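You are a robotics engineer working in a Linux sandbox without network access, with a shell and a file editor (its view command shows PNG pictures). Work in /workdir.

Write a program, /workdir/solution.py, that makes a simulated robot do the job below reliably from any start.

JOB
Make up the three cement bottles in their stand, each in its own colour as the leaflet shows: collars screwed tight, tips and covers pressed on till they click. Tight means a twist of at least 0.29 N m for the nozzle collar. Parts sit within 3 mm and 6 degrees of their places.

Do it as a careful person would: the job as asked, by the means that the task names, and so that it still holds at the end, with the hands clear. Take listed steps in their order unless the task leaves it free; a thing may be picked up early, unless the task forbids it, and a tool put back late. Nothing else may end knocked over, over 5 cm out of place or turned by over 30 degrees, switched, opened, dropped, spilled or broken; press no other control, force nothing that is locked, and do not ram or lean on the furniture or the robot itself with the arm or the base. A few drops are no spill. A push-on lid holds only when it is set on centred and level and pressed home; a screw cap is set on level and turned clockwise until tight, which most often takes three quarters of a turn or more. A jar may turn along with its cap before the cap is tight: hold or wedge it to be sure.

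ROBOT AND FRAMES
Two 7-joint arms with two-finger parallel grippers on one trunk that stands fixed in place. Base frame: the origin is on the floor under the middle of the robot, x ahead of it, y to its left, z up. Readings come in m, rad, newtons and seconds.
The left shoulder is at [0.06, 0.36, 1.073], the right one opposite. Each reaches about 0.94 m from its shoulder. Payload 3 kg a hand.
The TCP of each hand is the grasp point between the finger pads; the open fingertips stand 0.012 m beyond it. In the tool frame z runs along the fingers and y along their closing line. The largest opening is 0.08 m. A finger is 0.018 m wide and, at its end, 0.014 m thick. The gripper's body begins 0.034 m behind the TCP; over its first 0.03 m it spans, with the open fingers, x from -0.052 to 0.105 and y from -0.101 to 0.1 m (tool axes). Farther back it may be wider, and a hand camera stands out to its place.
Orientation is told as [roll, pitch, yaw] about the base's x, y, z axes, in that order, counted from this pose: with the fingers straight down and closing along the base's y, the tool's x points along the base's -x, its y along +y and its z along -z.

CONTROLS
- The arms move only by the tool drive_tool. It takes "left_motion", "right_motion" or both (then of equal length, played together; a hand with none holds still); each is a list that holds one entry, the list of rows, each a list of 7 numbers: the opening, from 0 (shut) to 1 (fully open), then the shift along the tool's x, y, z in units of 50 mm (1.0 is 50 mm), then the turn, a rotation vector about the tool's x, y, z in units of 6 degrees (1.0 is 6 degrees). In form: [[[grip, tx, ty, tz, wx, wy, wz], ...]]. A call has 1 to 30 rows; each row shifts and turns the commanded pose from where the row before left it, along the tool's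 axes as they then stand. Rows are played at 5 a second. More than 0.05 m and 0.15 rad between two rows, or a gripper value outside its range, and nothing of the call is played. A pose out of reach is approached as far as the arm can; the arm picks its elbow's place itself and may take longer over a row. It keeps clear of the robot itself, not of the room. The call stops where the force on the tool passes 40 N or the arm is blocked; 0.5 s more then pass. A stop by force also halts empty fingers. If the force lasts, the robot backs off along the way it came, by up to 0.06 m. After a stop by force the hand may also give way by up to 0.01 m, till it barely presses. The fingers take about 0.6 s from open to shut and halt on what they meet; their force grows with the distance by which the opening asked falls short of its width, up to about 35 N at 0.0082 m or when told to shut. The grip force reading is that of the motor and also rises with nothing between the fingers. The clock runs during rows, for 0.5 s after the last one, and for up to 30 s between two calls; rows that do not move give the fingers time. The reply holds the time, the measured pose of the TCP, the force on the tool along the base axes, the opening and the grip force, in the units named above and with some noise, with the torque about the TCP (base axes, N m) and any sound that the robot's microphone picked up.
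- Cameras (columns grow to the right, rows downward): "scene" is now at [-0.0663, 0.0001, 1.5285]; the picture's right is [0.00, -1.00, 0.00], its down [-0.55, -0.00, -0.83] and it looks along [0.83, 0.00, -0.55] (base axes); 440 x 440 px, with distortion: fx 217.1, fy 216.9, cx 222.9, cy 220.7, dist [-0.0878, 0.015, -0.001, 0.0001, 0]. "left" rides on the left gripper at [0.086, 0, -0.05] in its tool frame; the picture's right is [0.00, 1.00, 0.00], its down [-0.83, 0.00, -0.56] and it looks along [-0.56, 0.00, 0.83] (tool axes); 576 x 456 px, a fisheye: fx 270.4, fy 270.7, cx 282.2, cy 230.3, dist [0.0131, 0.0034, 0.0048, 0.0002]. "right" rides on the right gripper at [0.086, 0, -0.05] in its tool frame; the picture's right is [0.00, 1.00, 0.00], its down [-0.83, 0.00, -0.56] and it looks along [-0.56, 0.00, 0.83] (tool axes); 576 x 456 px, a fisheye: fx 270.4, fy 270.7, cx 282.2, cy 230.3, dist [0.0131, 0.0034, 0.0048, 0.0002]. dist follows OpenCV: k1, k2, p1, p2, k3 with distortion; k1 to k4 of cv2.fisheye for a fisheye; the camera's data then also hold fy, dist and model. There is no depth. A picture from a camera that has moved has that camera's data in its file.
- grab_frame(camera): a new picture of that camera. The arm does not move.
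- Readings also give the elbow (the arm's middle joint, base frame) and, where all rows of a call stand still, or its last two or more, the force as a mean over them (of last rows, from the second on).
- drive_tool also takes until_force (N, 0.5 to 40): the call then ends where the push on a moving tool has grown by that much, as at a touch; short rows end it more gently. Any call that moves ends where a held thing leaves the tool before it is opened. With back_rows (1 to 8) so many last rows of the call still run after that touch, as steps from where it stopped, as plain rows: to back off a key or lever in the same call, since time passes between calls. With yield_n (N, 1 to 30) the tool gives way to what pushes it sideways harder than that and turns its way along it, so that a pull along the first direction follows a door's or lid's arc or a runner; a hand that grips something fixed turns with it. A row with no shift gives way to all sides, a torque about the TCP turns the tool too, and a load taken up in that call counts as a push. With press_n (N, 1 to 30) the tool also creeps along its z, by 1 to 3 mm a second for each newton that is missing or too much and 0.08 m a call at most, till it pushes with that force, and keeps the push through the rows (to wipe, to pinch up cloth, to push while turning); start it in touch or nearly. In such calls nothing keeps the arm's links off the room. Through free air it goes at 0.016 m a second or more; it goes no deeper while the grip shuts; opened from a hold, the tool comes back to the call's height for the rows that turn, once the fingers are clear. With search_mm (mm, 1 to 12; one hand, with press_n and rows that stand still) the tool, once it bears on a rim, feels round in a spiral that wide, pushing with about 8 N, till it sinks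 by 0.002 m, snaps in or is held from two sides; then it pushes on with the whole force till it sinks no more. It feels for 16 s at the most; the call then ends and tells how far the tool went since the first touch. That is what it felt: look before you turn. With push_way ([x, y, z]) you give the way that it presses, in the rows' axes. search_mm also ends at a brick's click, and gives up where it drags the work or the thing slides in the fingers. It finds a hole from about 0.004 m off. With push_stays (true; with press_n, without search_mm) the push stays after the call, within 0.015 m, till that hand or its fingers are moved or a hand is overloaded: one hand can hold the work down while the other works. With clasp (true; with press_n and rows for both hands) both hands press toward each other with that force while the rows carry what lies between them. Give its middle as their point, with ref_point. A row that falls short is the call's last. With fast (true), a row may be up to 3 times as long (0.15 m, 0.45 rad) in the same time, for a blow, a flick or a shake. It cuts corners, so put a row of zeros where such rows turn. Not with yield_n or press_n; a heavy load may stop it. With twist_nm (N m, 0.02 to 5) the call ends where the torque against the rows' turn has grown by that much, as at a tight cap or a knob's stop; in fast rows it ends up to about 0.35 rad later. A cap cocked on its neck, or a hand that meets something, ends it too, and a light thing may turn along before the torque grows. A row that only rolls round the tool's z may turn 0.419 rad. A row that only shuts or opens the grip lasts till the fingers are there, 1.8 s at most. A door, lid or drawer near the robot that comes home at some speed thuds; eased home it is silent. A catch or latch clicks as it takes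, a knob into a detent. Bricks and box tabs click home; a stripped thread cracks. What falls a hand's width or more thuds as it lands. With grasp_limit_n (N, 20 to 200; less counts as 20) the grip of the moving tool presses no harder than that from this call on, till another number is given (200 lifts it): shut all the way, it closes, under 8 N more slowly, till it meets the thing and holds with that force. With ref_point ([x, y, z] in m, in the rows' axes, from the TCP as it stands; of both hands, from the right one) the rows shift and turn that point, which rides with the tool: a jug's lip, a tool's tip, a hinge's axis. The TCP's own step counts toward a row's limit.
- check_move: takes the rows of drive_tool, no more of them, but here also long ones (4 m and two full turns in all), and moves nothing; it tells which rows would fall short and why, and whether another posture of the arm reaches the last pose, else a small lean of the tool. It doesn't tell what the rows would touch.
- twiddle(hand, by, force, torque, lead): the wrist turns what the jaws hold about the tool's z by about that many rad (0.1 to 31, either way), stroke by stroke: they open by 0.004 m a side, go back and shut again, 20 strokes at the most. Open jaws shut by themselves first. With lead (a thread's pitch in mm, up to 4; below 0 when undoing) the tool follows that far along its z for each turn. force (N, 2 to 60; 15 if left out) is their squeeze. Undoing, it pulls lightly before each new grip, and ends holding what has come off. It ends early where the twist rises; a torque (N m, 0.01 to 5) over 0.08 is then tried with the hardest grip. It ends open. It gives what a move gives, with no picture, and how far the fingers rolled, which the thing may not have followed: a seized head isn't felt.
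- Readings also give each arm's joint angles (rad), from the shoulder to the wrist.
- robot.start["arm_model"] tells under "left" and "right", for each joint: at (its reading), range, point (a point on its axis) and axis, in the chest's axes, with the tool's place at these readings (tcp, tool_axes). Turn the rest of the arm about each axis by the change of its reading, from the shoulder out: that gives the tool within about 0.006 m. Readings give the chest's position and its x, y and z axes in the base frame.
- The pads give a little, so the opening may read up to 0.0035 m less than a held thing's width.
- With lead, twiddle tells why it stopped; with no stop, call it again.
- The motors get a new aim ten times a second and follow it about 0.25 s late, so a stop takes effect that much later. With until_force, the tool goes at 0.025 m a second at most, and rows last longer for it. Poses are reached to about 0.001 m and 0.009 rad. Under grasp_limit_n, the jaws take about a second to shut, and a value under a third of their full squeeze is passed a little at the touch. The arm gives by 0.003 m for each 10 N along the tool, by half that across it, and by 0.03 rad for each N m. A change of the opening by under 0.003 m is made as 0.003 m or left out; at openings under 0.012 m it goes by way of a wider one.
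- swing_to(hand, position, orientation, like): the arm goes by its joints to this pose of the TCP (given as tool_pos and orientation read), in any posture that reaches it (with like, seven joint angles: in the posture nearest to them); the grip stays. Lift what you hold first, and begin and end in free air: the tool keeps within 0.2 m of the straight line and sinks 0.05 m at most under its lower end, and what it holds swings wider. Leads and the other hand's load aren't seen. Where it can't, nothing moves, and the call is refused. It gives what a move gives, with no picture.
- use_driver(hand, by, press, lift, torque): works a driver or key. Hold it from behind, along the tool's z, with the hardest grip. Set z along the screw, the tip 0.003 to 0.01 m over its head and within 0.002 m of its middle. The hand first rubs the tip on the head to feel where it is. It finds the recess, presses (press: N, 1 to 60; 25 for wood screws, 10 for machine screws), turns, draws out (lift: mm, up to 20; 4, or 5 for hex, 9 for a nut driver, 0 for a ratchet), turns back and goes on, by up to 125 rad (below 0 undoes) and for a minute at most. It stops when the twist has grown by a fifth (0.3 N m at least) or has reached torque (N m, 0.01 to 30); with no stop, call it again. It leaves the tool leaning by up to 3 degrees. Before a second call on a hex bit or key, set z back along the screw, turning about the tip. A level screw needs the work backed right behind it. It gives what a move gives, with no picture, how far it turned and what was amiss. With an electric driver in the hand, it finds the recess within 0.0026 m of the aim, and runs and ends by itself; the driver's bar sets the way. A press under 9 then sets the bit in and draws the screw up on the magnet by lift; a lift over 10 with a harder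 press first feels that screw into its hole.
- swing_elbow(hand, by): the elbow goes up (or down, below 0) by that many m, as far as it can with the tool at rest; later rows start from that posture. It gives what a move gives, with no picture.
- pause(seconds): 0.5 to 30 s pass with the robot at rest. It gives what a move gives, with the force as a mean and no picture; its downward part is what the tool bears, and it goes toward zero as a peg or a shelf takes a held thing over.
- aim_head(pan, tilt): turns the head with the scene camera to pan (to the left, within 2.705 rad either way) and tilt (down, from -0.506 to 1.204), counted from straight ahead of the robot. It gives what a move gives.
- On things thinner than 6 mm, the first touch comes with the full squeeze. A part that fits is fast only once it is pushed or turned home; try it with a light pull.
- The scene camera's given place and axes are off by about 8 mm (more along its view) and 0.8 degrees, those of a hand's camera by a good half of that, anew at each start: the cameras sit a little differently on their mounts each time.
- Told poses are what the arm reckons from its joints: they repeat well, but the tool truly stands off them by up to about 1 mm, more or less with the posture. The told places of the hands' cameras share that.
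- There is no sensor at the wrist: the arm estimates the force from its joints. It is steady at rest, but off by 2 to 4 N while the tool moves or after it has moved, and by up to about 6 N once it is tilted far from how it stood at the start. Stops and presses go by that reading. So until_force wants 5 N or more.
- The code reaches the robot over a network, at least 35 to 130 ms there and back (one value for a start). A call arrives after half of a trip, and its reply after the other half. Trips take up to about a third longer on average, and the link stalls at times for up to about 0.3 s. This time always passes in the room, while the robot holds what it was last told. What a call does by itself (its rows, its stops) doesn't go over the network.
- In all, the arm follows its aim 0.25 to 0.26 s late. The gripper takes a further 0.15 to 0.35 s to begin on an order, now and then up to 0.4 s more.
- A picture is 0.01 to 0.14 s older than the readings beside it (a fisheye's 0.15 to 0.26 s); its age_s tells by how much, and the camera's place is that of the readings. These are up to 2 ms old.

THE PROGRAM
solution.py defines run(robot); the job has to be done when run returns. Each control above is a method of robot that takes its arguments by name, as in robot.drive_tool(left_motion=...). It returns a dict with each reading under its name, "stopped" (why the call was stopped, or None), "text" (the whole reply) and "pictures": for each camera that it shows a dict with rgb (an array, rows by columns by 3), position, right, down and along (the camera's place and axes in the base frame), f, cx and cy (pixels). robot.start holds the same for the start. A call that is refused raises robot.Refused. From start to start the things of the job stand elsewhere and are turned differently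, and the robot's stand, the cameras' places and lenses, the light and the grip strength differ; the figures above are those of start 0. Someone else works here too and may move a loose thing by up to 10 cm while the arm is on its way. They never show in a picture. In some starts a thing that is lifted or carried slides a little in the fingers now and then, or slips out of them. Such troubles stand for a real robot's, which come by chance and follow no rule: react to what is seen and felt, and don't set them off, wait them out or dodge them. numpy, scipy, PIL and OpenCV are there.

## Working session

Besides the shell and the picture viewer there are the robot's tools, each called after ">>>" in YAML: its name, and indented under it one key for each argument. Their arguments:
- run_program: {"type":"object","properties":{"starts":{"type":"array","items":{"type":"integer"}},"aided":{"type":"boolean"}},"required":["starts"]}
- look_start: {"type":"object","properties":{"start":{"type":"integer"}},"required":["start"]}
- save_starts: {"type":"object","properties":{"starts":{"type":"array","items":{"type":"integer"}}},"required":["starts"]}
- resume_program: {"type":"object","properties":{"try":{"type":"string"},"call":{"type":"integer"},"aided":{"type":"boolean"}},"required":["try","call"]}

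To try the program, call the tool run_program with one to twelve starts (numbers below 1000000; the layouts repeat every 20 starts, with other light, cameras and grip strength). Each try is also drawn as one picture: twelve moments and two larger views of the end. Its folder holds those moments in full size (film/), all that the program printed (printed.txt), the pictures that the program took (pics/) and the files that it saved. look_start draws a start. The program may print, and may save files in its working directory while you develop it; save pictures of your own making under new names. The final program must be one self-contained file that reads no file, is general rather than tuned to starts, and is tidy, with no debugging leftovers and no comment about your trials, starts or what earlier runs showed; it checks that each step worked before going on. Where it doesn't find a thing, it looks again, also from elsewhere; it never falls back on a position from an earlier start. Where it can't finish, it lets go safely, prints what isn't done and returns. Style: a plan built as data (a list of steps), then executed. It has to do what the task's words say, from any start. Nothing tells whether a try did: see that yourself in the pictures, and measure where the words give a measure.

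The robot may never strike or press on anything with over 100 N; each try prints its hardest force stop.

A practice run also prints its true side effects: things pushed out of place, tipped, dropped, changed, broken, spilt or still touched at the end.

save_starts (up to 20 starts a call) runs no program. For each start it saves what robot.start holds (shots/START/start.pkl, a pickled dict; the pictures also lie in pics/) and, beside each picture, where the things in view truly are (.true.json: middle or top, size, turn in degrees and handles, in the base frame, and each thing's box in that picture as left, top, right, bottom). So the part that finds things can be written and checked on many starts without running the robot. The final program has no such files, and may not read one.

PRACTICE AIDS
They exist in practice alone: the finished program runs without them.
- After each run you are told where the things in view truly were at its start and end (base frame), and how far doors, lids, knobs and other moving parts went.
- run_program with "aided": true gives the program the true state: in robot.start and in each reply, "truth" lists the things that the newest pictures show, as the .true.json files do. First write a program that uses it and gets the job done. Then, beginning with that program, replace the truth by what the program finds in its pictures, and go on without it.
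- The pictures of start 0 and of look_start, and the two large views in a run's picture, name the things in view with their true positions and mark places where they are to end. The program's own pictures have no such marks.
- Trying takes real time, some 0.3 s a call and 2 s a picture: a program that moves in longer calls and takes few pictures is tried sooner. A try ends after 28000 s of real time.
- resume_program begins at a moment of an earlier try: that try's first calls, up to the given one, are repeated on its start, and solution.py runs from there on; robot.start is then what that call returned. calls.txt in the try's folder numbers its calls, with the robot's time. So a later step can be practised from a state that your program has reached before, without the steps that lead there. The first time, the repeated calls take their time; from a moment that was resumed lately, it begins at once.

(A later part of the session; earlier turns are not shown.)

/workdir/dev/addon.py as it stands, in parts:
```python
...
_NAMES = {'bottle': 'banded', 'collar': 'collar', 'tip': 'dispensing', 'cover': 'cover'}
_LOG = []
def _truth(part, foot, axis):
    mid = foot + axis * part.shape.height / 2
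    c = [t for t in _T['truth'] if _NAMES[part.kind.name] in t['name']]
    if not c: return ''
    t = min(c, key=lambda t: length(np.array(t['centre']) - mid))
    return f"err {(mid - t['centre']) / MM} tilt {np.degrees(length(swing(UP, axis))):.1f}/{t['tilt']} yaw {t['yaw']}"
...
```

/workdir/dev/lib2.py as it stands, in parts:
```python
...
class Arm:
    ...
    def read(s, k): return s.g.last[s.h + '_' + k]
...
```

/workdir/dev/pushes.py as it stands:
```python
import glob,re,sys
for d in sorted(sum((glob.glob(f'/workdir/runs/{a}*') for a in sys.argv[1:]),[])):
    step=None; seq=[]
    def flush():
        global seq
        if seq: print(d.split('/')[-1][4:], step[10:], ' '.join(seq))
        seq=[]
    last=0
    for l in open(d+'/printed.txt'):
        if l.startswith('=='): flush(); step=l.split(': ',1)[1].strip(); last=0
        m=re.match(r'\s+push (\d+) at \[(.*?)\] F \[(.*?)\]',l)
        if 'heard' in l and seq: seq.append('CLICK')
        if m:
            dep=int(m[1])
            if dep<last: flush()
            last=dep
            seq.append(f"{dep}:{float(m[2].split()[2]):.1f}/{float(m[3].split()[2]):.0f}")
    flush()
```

```bash
cd /workdir; for s in 19 13 9; do grep -n "" runs/030_start$s/printed.txt | sed -n '/press the blue tip/,/press the green tip/p' | sed -e "s/('\(yello\|green\|blue-\)', \[[^]]*\], \([0-9]*\)), //" | cut -c1-230 | head -40; done
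```

```text
168:== #801 t=944 real 1773 cpu 56: press the blue tip on
169:   grasp blue tip right cost 0.21 yaw 90 lean 23 cam -0.39 goal 0 cpu 0.4
170:   #814 blue tip ok [ 750.1 -233.9  735.6] moved 0.8 m 0.97 sh 0.85 err [0.1 0.9 0. ] tilt 0.7/0 yaw -90.0
171:   grasp blue tip right cost 0.14 yaw 90 lean 23 cam -0.39 goal 0 cpu 0.4
172:   #832 load True d [ 0.7 -0.1 -1.1] rot [-0.2  0.   0.1] m 0.42 sh 0.61 w 11.0 | prior err [-0.1  0.7 -0.5] tilt 0.7/0 yaw -90.0 | fit err [ 0.1 -0.3  0.3] tilt 0.7/0 yaw -90.0
173:   #839 blue collar ok [756.8 129.6 800.2] moved 1.3 m 0.99 sh 0.93 err [-0.3 -0.4 -0. ] tilt 0.2/0 yaw -147.0
174:   #839 load False d [ 0.1  0.  -0.1] rot [ 0.3  0.1 -0.1] m 0.65 sh 0.76 w 11.0 | prior err [ 0.1  0.1 -0.5] tilt 0.3/1 yaw -150.0 | fit err [-0.   0.1 -0.5] tilt 0.1/1 yaw -150.0
175:   #846 load True d [ 1.7 -0.1  0.2] rot [ 0.4  0.  -0.2] m 0.47 sh 0.75 w 11.0 | prior err [-0.6 -0.6 -0.5] tilt 0.2/1 yaw -150.0 | fit err [-1.9 -1.4 -1.4] tilt 0.6/1 yaw -150.0
176:   #852 load True d [-0.8  0.1 -1. ] rot [-0.2  0.1  0.1] m 0.60 sh 0.76 w 11.0 | prior err [-2.  -0.8 -0.9] tilt 0.2/1 yaw -150.0 | fit err [-1.7 -0.5  0.3] tilt 0.3/1 yaw -150.0
177:   #861 load True d [ 1.8 -0.1  0.6] rot [ 0.2  0.  -0.1] m 0.44 sh 0.74 w 11.0 | prior err [-1.1 -0.3  0.5] tilt 0.3/1 yaw -150.0 | fit err [-2.3 -1.1 -0.8] tilt 0.1/1 yaw -150.0
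178:press the blue tip on: the blue tip keeps shifting in the fingers
179:== #862 t=1014 real 1901 cpu 60: back off
180:== #863 t=1015 real 1904 cpu 60: press the blue tip on
181:   #870 blue collar ok [758.  130.4 799. ] moved 1.9 m 0.97 sh 0.94 err [ 1.1  0.4 -1.2] tilt 0.2/0 yaw -147.0
182:   #870 load False d [ 0.2  0.  -0.3] rot [-0.1  0.   0. ] m 0.48 sh 0.71 w 11.0 | prior err [-1.9 -1.8 -0.7] tilt 0.4/0 yaw -150.0 | fit err [-2.1 -1.9 -0.5] tilt 0.3/0 yaw -150.0
183:   #879 load True d [-1.6  0.1 -0.8] rot [-0.2  0.1  0.1] m 0.56 sh 0.73 w 11.0 | prior err [-2.6 -1.8 -1.4] tilt 0.3/1 yaw -150.0 | fit err [-1.6 -1.1 -0. ] tilt 0.5/1 yaw -150.0
184:   #888 load True d [ 1.1 -0.   0.9] rot [-0. -0.  0.] m 0.49 sh 0.76 w 11.0 | prior err [-1.6 -0.9 -0.2] tilt 0.1/0 yaw -150.0 | fit err [-2.2 -1.3 -1.5] tilt 0.1/0 yaw -150.0
185:   #897 load False d [ 0.3  0.  -0. ] rot [-0. -0.  0.] m 0.49 sh 0.73 w 11.0 | prior err [-1.8 -1.2 -1.4] tilt 0.4/0 yaw -150.0 | fit err [-2.1 -1.4 -1.5] tilt 0.4/0 yaw -150.0
186:      push 7 at [-0.   0.2  0. ] F [ 1.2 -2.  10.4] [('nozzl', [0.757, 0.13, 0.815], 0), ('dispe', [0.76, 0.132, 0.846], 0)]
187:      push 7 at [0.6 1.  0.2] F [-0.2 -1.6  9.4] [('nozzl', [0.756, 0.13, 0.815], 0), ('dispe', [0.759, 0.132, 0.846], 0)]
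188:      push 7 at [-0.  -0.4  0.2] F [ 0.2 -2.5  7.4] [('nozzl', [0.757, 0.13, 0.815], 0), ('dispe', [0.762, 0.131, 0.846], 0)]
189:      push 7 at [ 0.2 -0.2  0.2] F [ 0.8 -2.4  8.6] [('nozzl', [0.757, 0.13, 0.815], 0), ('dispe', [0.76, 0.133, 0.846], 0)]
190:      push 7 at [0.2 0.4 0.1] F [ 0.1 -1.5  7.6] [('nozzl', [0.757, 0.13, 0.815], 0), ('dispe', [0.761, 0.13, 0.846], 0)]
191:      push 7 at [-0.3  0.4  0. ] F [-0.7 -1.9  6.5] [('nozzl', [0.757, 0.13, 0.815], 0), ('dispe', [0.761, 0.133, 0.846], 0)]
192:      push 7 at [ 0.3 -0.2  0.1] F [ 1.3 -1.   8.8] [('nozzl', [0.757, 0.13, 0.815], 0), ('dispe', [0.759, 0.13, 0.846], 0)]
193:press the blue tip on: the blue tip finds no way on to the blue collar
194:== #945 t=1091 real 2064 cpu 62: back off
195:== #946 t=1093 real 2066 cpu 62: press the blue tip on
196:   #952 blue collar ok [757.5 130.6 799.4] moved 0.7 m 0.97 sh 0.94 err [ 0.4  0.6 -0.8] tilt 0.1/0 yaw -147.0
197:   #952 load False d [ 0.5 -0.1 -0.2] rot [ 0.1  0.  -0. ] m 0.50 sh 0.72 w 11.0 | prior err [-2.2 -0.9 -0.6] tilt 0.2/1 yaw -150.0 | fit err [-2.6 -1.2 -0.6] tilt 0.3/1 yaw -150.0
198:   #961 load True d [-1.3 -0.  -0.7] rot [ 0.1  0.1 -0. ] m 0.57 sh 0.76 w 11.0 | prior err [-1.7 -1.2 -1.1] tilt 0.1/1 yaw -150.0 | fit err [-0.8 -0.7  0.1] tilt 0.1/1 yaw -150.0
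199:   #970 load False d [-0.5 -0.   0.4] rot [ 0.1  0.2 -0. ] m 0.59 sh 0.75 w 11.0 | prior err [-1.1 -1.  -0. ] tilt 0.1/1 yaw -150.0 | fit err [-0.5 -0.6 -0.2] tilt 0.3/1 yaw -150.0
200:      push 7 at [ 0.2 -0.4  0.8] F [ 0.  -1.3 10.3] [('nozzl', [0.757, 0.13, 0.815], 0), ('dispe', [0.759, 0.131, 0.846], 0)]
201:      push 7 at [-0.2  0.1 -1.1] F [ 1.4 -4.9  8.9] [('nozzl', [0.757, 0.131, 0.815], 1), ('dispe', [0.757, 0.132, 0.844], 0)]
202:      push 7 at [-0.2  0.6 -0.8] F [-2.1 -4.8  8.2] [('nozzl', [0.76, 0.131, 0.816], 3), ('dispe', [0.761, 0.132, 0.845], 0)]
203:      push 7 at [ 0.3 -0.4 -1.1] F [ 0.  -3.8  8.7] [('nozzl', [0.758, 0.132, 0.816], 2), ('dispe', [0.758, 0.133, 0.845], 0)]
204:      push 7 at [-0.1  0.7 -0.8] F [-0.1 -1.   5.2] [('nozzl', [0.759, 0.13, 0.816], 2), ('dispe', [0.759, 0.13, 0.845], 1)]
205:      push 10 at [ 0.1  1.2 -1.3] F [-1.1 -1.8  8.5] [('nozzl', [0.759, 0.131, 0.815], 2), ('dispe', [0.76, 0.131, 0.844], 0)]
206:      push 12 at [ 0.   0.6 -2.2] F [-1.6 -1.9 10.3] [('nozzl', [0.759, 0.13, 0.815], 2), ('dispe', [0.76, 0.13, 0.844], 0)]
207:   #1005 drive_tool  ['heard: snap']
179:== #842 t=987 real 1791 cpu 69: press the blue tip on
180:   grasp blue tip right cost 0.21 yaw 90 lean 23 cam -0.39 goal 0 cpu 0.3
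181:   #855 blue tip ok [ 749.9 -234.8  735.9] moved 1.4 m 0.81 sh 0.72 err [-0.1 -0.2  0.3] tilt 1.5/0 yaw -90.0
182:   grasp blue tip right cost 0.14 yaw 90 lean 23 cam -0.39 goal 0 cpu 0.5
183:   #873 load False d [-0.4 -0.2 -0.3] rot [-0.1 -0.1  0. ] m 0.34 sh 0.52 w 11.0 | prior err [-0.2 -0.3 -0.5] tilt 1.5/0 yaw -90.0 | fit err [-0.  -0.1 -0.1] tilt 1.6/0 yaw -90.0
184:   #880 blue collar ok [758.3 128.5 800.9] moved 0.7 m 0.96 sh 0.89 err [ 0.1 -0.6  0.7] tilt 0.7/0 yaw -138.0
185:   #880 load False d [ 0.1 -0.1 -0.6] rot [ 0.1 -0.  -0. ] m 0.47 sh 0.71 w 10.8 | prior err [ 0.9 -0.2  0.1] tilt 0.1/1 yaw -134.0 | fit err [ 0.6 -0.5  0.7] tilt 0.2/1 yaw -134.0
186:   #889 load False d [-0.2 -0.2 -0.3] rot [ 0.1 -0.  -0.1] m 0.35 sh 0.67 w 10.8 | prior err [ 1.   0.1 -0.1] tilt 0.4/1 yaw -134.0 | fit err [ 1.1 -0.   0.2] tilt 0.3/1 yaw -134.0
187:      push 7 at [-0.7  0.5 -1.1] F [1.5 1.8 8.6] [('nozzl', [0.758, 0.129, 0.815], 0), ('dispe', [0.756, 0.129, 0.847], 1)]
188:      push 7 at [ 0.2 -0.4 -0.8] F [ 1.7  1.6 10.1] [('nozzl', [0.758, 0.129, 0.815], 0), ('dispe', [0.755, 0.128, 0.847], 1)]
189:      push 7 at [-0.   0.4 -2.2] F [0.2 1.  7.5] [('nozzl', [0.759, 0.129, 0.815], 0), ('dispe', [0.759, 0.129, 0.845], 1)]
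190:      push 10 at [ 0.3  0.4 -3.6] F [-0.1  1.   9.9] [('nozzl', [0.759, 0.129, 0.815], 0), ('dispe', [0.759, 0.129, 0.844], 1)]
191:      push 12 at [ 0.1  0.3 -4. ] F [-0.1  1.3 11.8] [('nozzl', [0.759, 0.128, 0.815], 1), ('dispe', [0.759, 0.128, 0.843], 1)]
192:   #910 drive_tool  ['heard: snap']
193:      push 14 at [-0.2 -0.1 -7.3] F [ 0.2  1.6 10.9] [('nozzl', [0.759, 0.128, 0.815], 1), ('dispe', [0.759, 0.128, 0.84], 1)]
194:      push 16 at [-0.1  0.4 -7.4] F [-0.1  0.9 12.6] [('nozzl', [0.759, 0.129, 0.815], 0), ('dispe', [0.759, 0.129, 0.84], 1)]
195:   #920 blue tip ok [758.2 128.2 822.8] moved 1.8 m 0.70 sh 0.90 err [ 0.7 -0.5 -1.8] tilt 1.9/2 yaw -134.0
196:== #920 t=1074 real 1951 cpu 73: press the green tip on
169:== #791 t=1011 real 1804 cpu 57: press the blue tip on
170:   grasp blue tip right cost 0.21 yaw 90 lean 23 cam -0.39 goal 0 cpu 0.3
171:   #804 blue tip ok [ 750.3 -234.2  735.3] moved 1.9 m 0.84 sh 0.83 err [ 0.3  0.4 -0.3] tilt 1.4/0 yaw -90.0
172:   grasp blue tip right cost 0.14 yaw 90 lean 23 cam -0.39 goal 0 cpu 0.4
173:   #820 load True d [-0.1 -0.  -1.8] rot [ 0.2  0.1 -0.1] m 0.33 sh 0.59 w 10.9 | prior err [ 0.4  0.8 -1.6] tilt 1.8/0 yaw -90.0 | fit err [0.3 0.2 0.1] tilt 1.7/0 yaw -90.0
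174:   #827 blue collar ok [757.1 131.4 799.5] moved 1.4 m 0.96 sh 0.94 err [ 0.2  0.4 -0.8] tilt 0.3/0 yaw 172.0
175:   #827 load True d [0.1 0.1 1.5] rot [-0.8  0.1  0.3] m 0.44 sh 0.79 w 10.9 | prior err [-0.2  0.7 -0.3] tilt 0.5/1 yaw -150.0 | fit err [ 0.3  0.8 -1.7] tilt 1.1/1 yaw -150.0
176:   #834 load True d [ 0.3  0.  -1.8] rot [ 0.5  0.2 -0.2] m 0.55 sh 0.76 w 10.9 | prior err [ 0.2  0.3 -1.4] tilt 0.4/2 yaw -150.0 | fit err [-0.6  0.1  0.2] tilt 0.7/2 yaw -150.0
177:   #843 load True d [1.6 0.  0.6] rot [-0.2 -0.   0.1] m 0.42 sh 0.76 w 10.9 | prior err [-0.7  0.2 -0.1] tilt 0.2/1 yaw -150.0 | fit err [-1.7 -0.5 -1.3] tilt 0.4/1 yaw -150.0
178:   #849 load True d [-1.4 -0.1 -0.7] rot [ 0.3  0.1 -0.1] m 0.59 sh 0.75 w 10.9 | prior err [-1.8 -0.4 -0.8] tilt 0.2/2 yaw -150.0 | fit err [-0.9  0.1  0.4] tilt 0.6/2 yaw -150.0
179:press the blue tip on: the blue tip keeps shifting in the fingers
180:== #850 t=1083 real 1938 cpu 61: back off
181:== #851 t=1085 real 1941 cpu 61: press the blue tip on
182:   #858 blue collar ok [757.  131.1 799.8] moved 0.4 m 0.98 sh 0.94 err [ 0.   0.1 -0.5] tilt 0.2/0 yaw 172.0
183:   #858 load True d [1.8 0.1 0.6] rot [-0.2  0.1  0.1] m 0.49 sh 0.76 w 10.9 | prior err [-0.2 -0.2 -0. ] tilt 0.3/2 yaw -150.0 | fit err [-1.4 -0.9 -1.2] tilt 0.6/2 yaw -150.0
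184:   #867 load True d [-1.8 -0.1 -0.5] rot [ 0.2  0.1 -0.1] m 0.56 sh 0.75 w 10.9 | prior err [-1.4 -0.9 -1.4] tilt 0.3/1 yaw -150.0 | fit err [-0.1 -0.2 -0.2] tilt 0.1/1 yaw -150.0
185:   #876 load False d [0.  0.1 0. ] rot [-0.1 -0.   0. ] m 0.58 sh 0.76 w 10.9 | prior err [-0.3  0.3  0.2] tilt 0.1/1 yaw -150.0 | fit err [-0.3  0.3  0.1] tilt 0.2/1 yaw -150.0
186:      push 7 at [-0.2  0.  -1.2] F [-1.1 -2.3 11. ] [('nozzl', [0.757, 0.131, 0.815], 0), ('dispe', [0.757, 0.131, 0.845], 1)]
187:      push 7 at [ 0.1 -0.6 -0.8] F [-1. -3.  7.] [('nozzl', [0.756, 0.13, 0.815], 1), ('dispe', [0.756, 0.13, 0.845], 1)]
188:      push 10 at [-0.  -0.8 -2.2] F [ 0.8 -2.6  8.7] [('nozzl', [0.756, 0.13, 0.815], 1), ('dispe', [0.756, 0.13, 0.844], 1)]
189:      push 12 at [ 0.1 -0.5 -2.7] F [ 0.5 -2.6 11.9] [('nozzl', [0.756, 0.131, 0.815], 1), ('dispe', [0.756, 0.131, 0.843], 1)]
190:   #889 drive_tool  ['heard: snap']
191:      push 14 at [-0.  -0.7 -5.9] F [ 0.3 -0.8 10.7] [('nozzl', [0.756, 0.13, 0.815], 1), ('dispe', [0.756, 0.13, 0.84], 1)]
192:      push 16 at [-0.  -0.8 -6. ] F [ 0.  -0.7 12.8] [('nozzl', [0.756, 0.13, 0.815], 1), ('dispe', [0.756, 0.13, 0.84], 0)]
193:   #899 blue tip ok [757.  130.4 823.9] moved 3.3 m 0.86 sh 0.91 err [-0.5 -0.3 -0.7] tilt 2.3/2 yaw -151.0
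194:== #899 t=1133 real 2030 cpu 63: press the green tip on
```

```bash
cd /workdir; sed -i 's/\bprint(/log(/g' dev/addon.py && python3 - <<'E'
p='/workdir/dev/addon.py'; s=open(p).read()
s=s.replace("_LOG = []\n","""_LOG = []
import builtins
_file = open('log.txt', 'w', buffering=1)
def log(*a): builtins.print(*a, file=_file)
def print(*a): log(*a); builtins.print(*a)
""",1)
open(p,'w').write(s)
for p in ('/workdir/dev/pushes.py',):
    s=open(p).read().replace("'/printed.txt'","'/log.txt'"); open(p,'w').write(s)
E
grep -B6 -A3 "fell short" runs/030_*/printed.txt | cut -c1-200 | head -50; grep -B3 -A12 "is not between the fingers" runs/029_*/printed.txt runs/030_start{8,9,10,11,12,15,19}/printed.txt | grep -v "push\|twist" | cut -d/ -f2,3 | sed 's/printed.txt//' | cut -c1-210 | head -70
```

```text
runs/030_start11/printed.txt-   #545 yellow collar ok [756.1 -21.3 803.5] moved 2.3 m 0.67 sh 0.87 err [ 0.1 -0.3 -0.7] tilt 0.1/0 yaw 74.0
runs/030_start11/printed.txt-   #558 yellow collar ok [756.6 -21.2 801.7] moved 1.9 m 0.66 sh 0.86 err [-0.4 -0.3 -0.6] tilt 0.5/0 yaw 150.0
runs/030_start11/printed.txt-   #572 yellow collar ok [756.6 -21.4 800.1] moved 1.5 m 0.67 sh 0.86 err [-0.5 -0.4 -0.1] tilt 0.4/0 yaw -134.0
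runs/030_start11/printed.txt-   #586 yellow collar ok [756.8 -21.2 800.3] moved 0.4 m 0.69 sh 0.86 err [-0.3 -0.1  0. ] tilt 0.4/0 yaw -55.0
runs/030_start11/printed.txt-== #587 t=749 real 1259 cpu 48: tighten the blue collar
runs/030_start11/printed.txt-   #597 blue bottle ok [756.8 129.7 733.7] moved 1.3 m 0.48 sh 0.63 err [-0.6  0.8 -0.3] tilt 0.6/0 yaw -94.0
runs/030_start11/printed.txt:tighten the blue collar: the left hand fell short of its aim
runs/030_start11/printed.txt-== #612 t=785 real 1317 cpu 49: back off
runs/030_start11/printed.txt-== #615 t=792 real 1330 cpu 49: tighten the blue collar
runs/030_start11/printed.txt-   #622 blue bottle ok [757.3 130.  733.4] moved 0.7 m 0.49 sh 0.67 err [-0.4  0.  -0.6] tilt 1.0/0 yaw -94.0
--
runs/030_start16/printed.txt-   #563 yellow collar ok [756.4 -20.2 803.9] moved 1.9 m 0.62 sh 0.85 err [ 0.4  0.7 -0.3] tilt 0.4/0 yaw 63.0
runs/030_start16/printed.txt-   #577 yellow collar ok [756.9 -20.6 801.8] moved 2.2 m 0.64 sh 0.86 err [ 0.8  0.3 -0.4] tilt 0.2/0 yaw 139.0
runs/030_start16/printed.txt-   #591 yellow collar ok [757.4 -20.6 800.3] moved 1.6 m 0.62 sh 0.85 err [0.3 0.3 0.1] tilt 0.5/0 yaw -145.0
runs/030_start16/printed.txt-   #603 yellow collar ok [757.  -20.4 800.3] moved 0.4 m 0.64 sh 0.86 err [-0.   0.6  0.1] tilt 0.2/0 yaw -68.0
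runs/030_start16/printed.txt-== #604 t=739 real 1258 cpu 52: tighten the blue collar
runs/030_start16/printed.txt-   #614 blue bottle ok [757.3 129.7 734.6] moved 1.4 m 0.49 sh 0.71 err [-0.2 -0.1  0.6] tilt 0.9/0 yaw -90.0
runs/030_start16/printed.txt:tighten the blue collar: the left hand fell short of its aim
runs/030_start16/printed.txt-== #625 t=772 real 1312 cpu 53: back off
runs/030_start16/printed.txt-== #628 t=778 real 1327 cpu 53: tighten the blue collar
runs/030_start16/printed.txt-   #635 blue bottle ok [757.9 129.8 734.4] moved 0.6 m 0.51 sh 0.74 err [-0.1 -0.1  0.4] tilt 1.5/0 yaw -90.0
--
runs/030_start17/printed.txt-   #490 load False d [ 0.2 -0.1 -0.2] rot [0.4 0.  0. ] m 0.66 sh 0.94 w 25.8 | prior err [ 0.5  0.6 -1.6] tilt 0.2/1 yaw -90.0 | fit err [ 0.3  0.6 -1.4] tilt 0.3/1 yaw -
runs/030_start17/printed.txt-   #499 load False d [ 0.4 -0.2 -0.5] rot [1. 0. 0.] m 0.66 sh 0.93 w 25.8 | prior err [ 0.3  0.2 -0.9] tilt 0.2/1 yaw -90.0 | fit err [-0.1  0.3 -0.4] tilt 1.2/1 yaw -90.
runs/030_start17/printed.txt-   #500 drive_tool stopped in row 5 (right hand): the force on the tool changed by as much as was asked; the  []
runs/030_start17/printed.txt-   #509 yellow collar ok [754.7 -20.6 807.2] moved 0.8 m 0.96 sh 0.97 err [-0.1  0.4 -1. ] tilt 0.6/0 yaw -90.0
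runs/030_start17/printed.txt-== #509 t=626 real 1069 cpu 46: screw the yellow collar down
runs/030_start17/printed.txt-   #518 yellow collar ok [754.5 -21.4 808. ] moved 1.1 m 0.94 sh 0.95 err [-0.6 -0.4 -0.3] tilt 0.3/0 yaw -90.0
runs/030_start17/printed.txt:screw the yellow collar down: the left hand fell short of its aim
runs/030_start17/printed.txt-== #522 t=645 real 1095 cpu 47: back off
runs/030_start17/printed.txt-== #523 t=647 real 1097 cpu 47: screw the yellow collar down
runs/030_start17/printed.txt-   #530 yellow collar ok [754.8 -21.2 807.9] moved 0.4 m 0.96 sh 0.96 err [-0.4 -0.1 -0.4] tilt 0.8/0 yaw -90.0
runs/030_start17/printed.txt-   #547 yellow collar ok [755.8 -21.  805.6] moved 2.5 m 0.76 sh 0.89 err [-0.3 -0.1 -0.7] tilt 0.6/0 yaw -14.0
runs/030_start17/printed.txt-   #561 yellow collar ok [756.  -20.9 803.6] moved 2.0 m 0.84 sh 0.89 err [-0.1  0.  -0.6] tilt 0.4/0 yaw 63.0
runs/030_start17/printed.txt-   #575 yellow collar ok [755.8 -21.1 801.7] moved 1.9 m 0.73 sh 0.87 err [-0.3 -0.1 -0.5] tilt 0.5/0 yaw 140.0
runs/030_start17/printed.txt-   #588 yellow collar ok [756.7 -21.  800.2] moved 1.8 m 0.79 sh 0.88 err [-0.4 -0.  -0. ] tilt 0.4/0 yaw -144.0
runs/030_start17/printed.txt:screw the yellow collar down: the left hand fell short of its aim
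runs/030_start17/printed.txt-== #589 t=734 real 1242 cpu 50: back off
runs/030_start17/printed.txt-== #590 t=736 real 1244 cpu 50: screw the yellow collar down
runs/030_start17/printed.txt-   #597 yellow collar ok [756.8 -21.1 800. ] moved 0.3 m 0.96 sh 0.96 err [-0.3  0.  -0.3] tilt 0.7/0 yaw -144.0
030_start9/-   grasp yellow tip right cost 0.11 yaw 75 lean 23 cam -0.39 goal 0 cpu 1.1
030_start9/-   #975 load False d [-0.7  0.   0.4] rot [ 0.   0.4 -0. ] m 0.69 sh 0.92 w 10.9 | prior err [-0.1  1.  -0.7] tilt 0.9
030_start9/-   #976 drive_tool stopped in row 5 (right hand): the held thing left the tool; the commanded pose is now the []
030_start9/:press the yellow tip on: the yellow tip is not between the fingers
030_start9/-== #976 t=1224 real 2227 cpu 71: back off
030_start9/-== #978 t=1226 real 2231 cpu 71: press the yellow tip on
030_start9/-   #985 search cpu 0.5
030_start9/-      found yellow tip [ 750.2 -197.2  741.9] iou 0.77 err [-2.4  0.3  1.9] tilt 90.0
030_start9/-press the yellow tip on: no hand can get at the yellow tip
030_start9/-== #985 t=1236 real 2252 cpu 72: back off
030_start9/-== #985 t=1236 real 2252 cpu 72: press the yellow tip on
030_start9/-press the yellow tip on: no hand can get at the yellow tip
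030_start9/-== #985 t=1236 real 2252 cpu 73: back off
030_start9/-== #985 t=1236 real 2252 cpu 73: press the yellow tip on
030_start9/-press the yellow tip on: no hand can get at the yellow tip
030_start9/-== #985 t=1236 real 2252 cpu 73: back off
--
030_start9/-   grasp blue cover right cost 0.07 yaw 45 lean 23 cam -0.39 goal 0 cpu 0.4
030_start9/-   #1008 load False d [-0.2 -0.  -0.1] rot [ 0.6  0.2 -0.2] m 0.44 sh 0.78 w 12.6 | prior err [ 0.6  0.6 -0.2] tilt 0.4
030_start9/-   #1009 drive_tool stopped in row 6 (right hand): the held thing left the tool; the commanded pose is now the ['heard: thud']
030_start9/:press the blue cover on: the blue cover is not between the fingers
030_start9/-== #1009 t=1269 real 2305 cpu 76: back off
030_start9/-== #1011 t=1272 real 2308 cpu 76: press the blue cover on
030_start9/-   #1019 search cpu 0.1
030_start9/-      found blue cover [ 679.1 -285.6  737.8] iou 0.90 err [-0.9 -0.6  1.8] tilt 0.0
030_start9/-   grasp blue cover right cost 0.09 yaw 45 lean 23 cam -0.39 goal 0 cpu 0.5
030_start9/-   #1027 blue cover ok [ 680.4 -284.9  735.7] moved 2.5 m 0.92 sh 0.91 err [ 0.4  0.2 -0.3] tilt 0.4
030_start9/-   grasp blue cover right cost 0.07 yaw 45 lean 23 cam -0.39 goal 0 cpu 0.4
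030_start9/-   #1042 load False d [-0.9  0.1  0.4] rot [ 0.2  0.1 -0.1] m 0.36 sh 0.75 w 12.3 | prior err [-0.7  0.2 -0.3] tilt 0.1
030_start9/-   #1049 blue tip ok [756.7 130.2 824.2] moved 0.4 m 0.86 sh 0.93 err [-1.  -0.7 -0.4] tilt 1.1
030_start9/-   #1049 load False d [-0.6  0.2  0.1] rot [-0.4  0.1  0.2] m 0.47 sh 0.84 w 12.3 | prior err [-0.9 -0.5  0. ] tilt 0.4
030_start9/-   #1058 load False d [-0.5  0.2  0.1] rot [-0.4  0.2  0.2] m 0.54 sh 0.84 w 12.3 | prior err [-1.1  0.5 -0.5] tilt 0.1
--
030_start10/-   grasp blue tip right cost 0.14 yaw 90 lean 23 cam -0.39 goal 0 cpu 0.6
030_start10/-   #860 load False d [-0.2  0.1 -0.1] rot [ 0.4 -0.1 -0.2] m 0.33 sh 0.51 w 10.9 | prior err [ 0.  -0.5 -0.7] tilt 0.6
030_start10/-   #861 drive_tool stopped in row 5 (right hand): the held thing left the tool; the commanded pose is now the []
030_start10/:press the blue tip on: the blue tip is not between the fingers
030_start10/-== #861 t=1064 real 1915 cpu 59: back off
030_start10/-== #863 t=1066 real 1918 cpu 59: press the blue tip on
030_start10/-   #871 search cpu 0.3
030_start10/-      found blue tip [ 750.6 -236.3  735.7] iou 0.81 err [-0.4 -1.3  0.1] tilt 0.0
030_start10/-   grasp blue tip right cost 0.21 yaw 90 lean 23 cam -0.39 goal 0 cpu 0.5
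030_start10/-   #879 blue tip ok [ 751.2 -234.8  735.6] moved 1.6 m 0.92 sh 0.79 err [ 0.2 -0.1 -0. ] tilt 0.8
030_start10/-   grasp blue tip right cost 0.14 yaw 90 lean 23 cam -0.39 goal 0 cpu 0.4
030_start10/-   #894 load False d [ 0.4  0.1 -0.6] rot [ 0.3 -0.  -0.1] m 0.33 sh 0.53 w 10.9 | prior err [ 0.2  0.1 -0. ] tilt 0.8
030_start10/-   #901 blue collar ok [757.7 130.8 799.7] moved 1.3 m 0.97 sh 0.93 err [ 0.6 -0.2 -0.5] tilt 0.5
030_start10/-   #901 load True d [1.9 0.2 0.2] rot [-0. -0.  0.] m 0.40 sh 0.77 w 10.9 | prior err [ 0.6  0.3 -0.3] tilt 0.2
030_start10/-   #910 load True d [-1.  -0.1 -1.2] rot [ 0.1  0.  -0. ] m 0.47 sh 0.74 w 10.9 | prior err [-0.5 -0.6 -1.9] tilt 0.1
030_start10/-   #919 load False d [-0.2  0.   0.1] rot [-0.   0.1  0. ] m 0.44 sh 0.74 w 10.9 | prior err [-0.  -0.3  0.2] tilt 0.2
--
030_start11/-   #1281 blue cover ok [ 680.9 -283.4  735.1] moved 3.4 m 0.89 sh 0.84 err [ 0.8  1.7 -0.9] tilt 0.4
030_start11/-   grasp blue cover right cost 0.07 yaw 45 lean 23 cam -0.39 goal 0 cpu 0.4
030_start11/-   #1297 drive_tool stopped in row 6 (right hand): the held thing left the tool; the commanded pose is now the []
030_start11/:press the blue cover on: the blue cover is not between the fingers
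030_start11/-== #1297 t=1545 real 3207 cpu 80: back off
030_start11/-== #1299 t=1547 real 3210 cpu 80: press the blue cover on
030_start11/-   #1307 search cpu 0.1
030_start11/-      not found blue cover [([0.72, -0.258, 0.734], 90, 166.0), ([0.68, -0.235, 0.75], 0, -90.0), ([0.68, -0.185, 0.75], 0, -90.0)]
030_start11/-   #1313 search cpu 0.2
030_start11/-      found blue cover [752.4  99.  776.4] iou 0.74 err [ 61.7 293.   26.4] tilt 90.0
030_start11/-press the blue cover on: no hand can get at the blue cover
030_start11/-== #1313 t=1563 real 3235 cpu 81: back off
030_start11/-== #1313 t=1563 real 3235 cpu 81: press the blue cover on
030_start11/-press the blue cover on: no hand can get at the blue cover
030_start11/-== #1313 t=1563 real 3236 cpu 82: back off
030_start11/-== #1313 t=1563 real 3236 cpu 82: press the blue cover on
```

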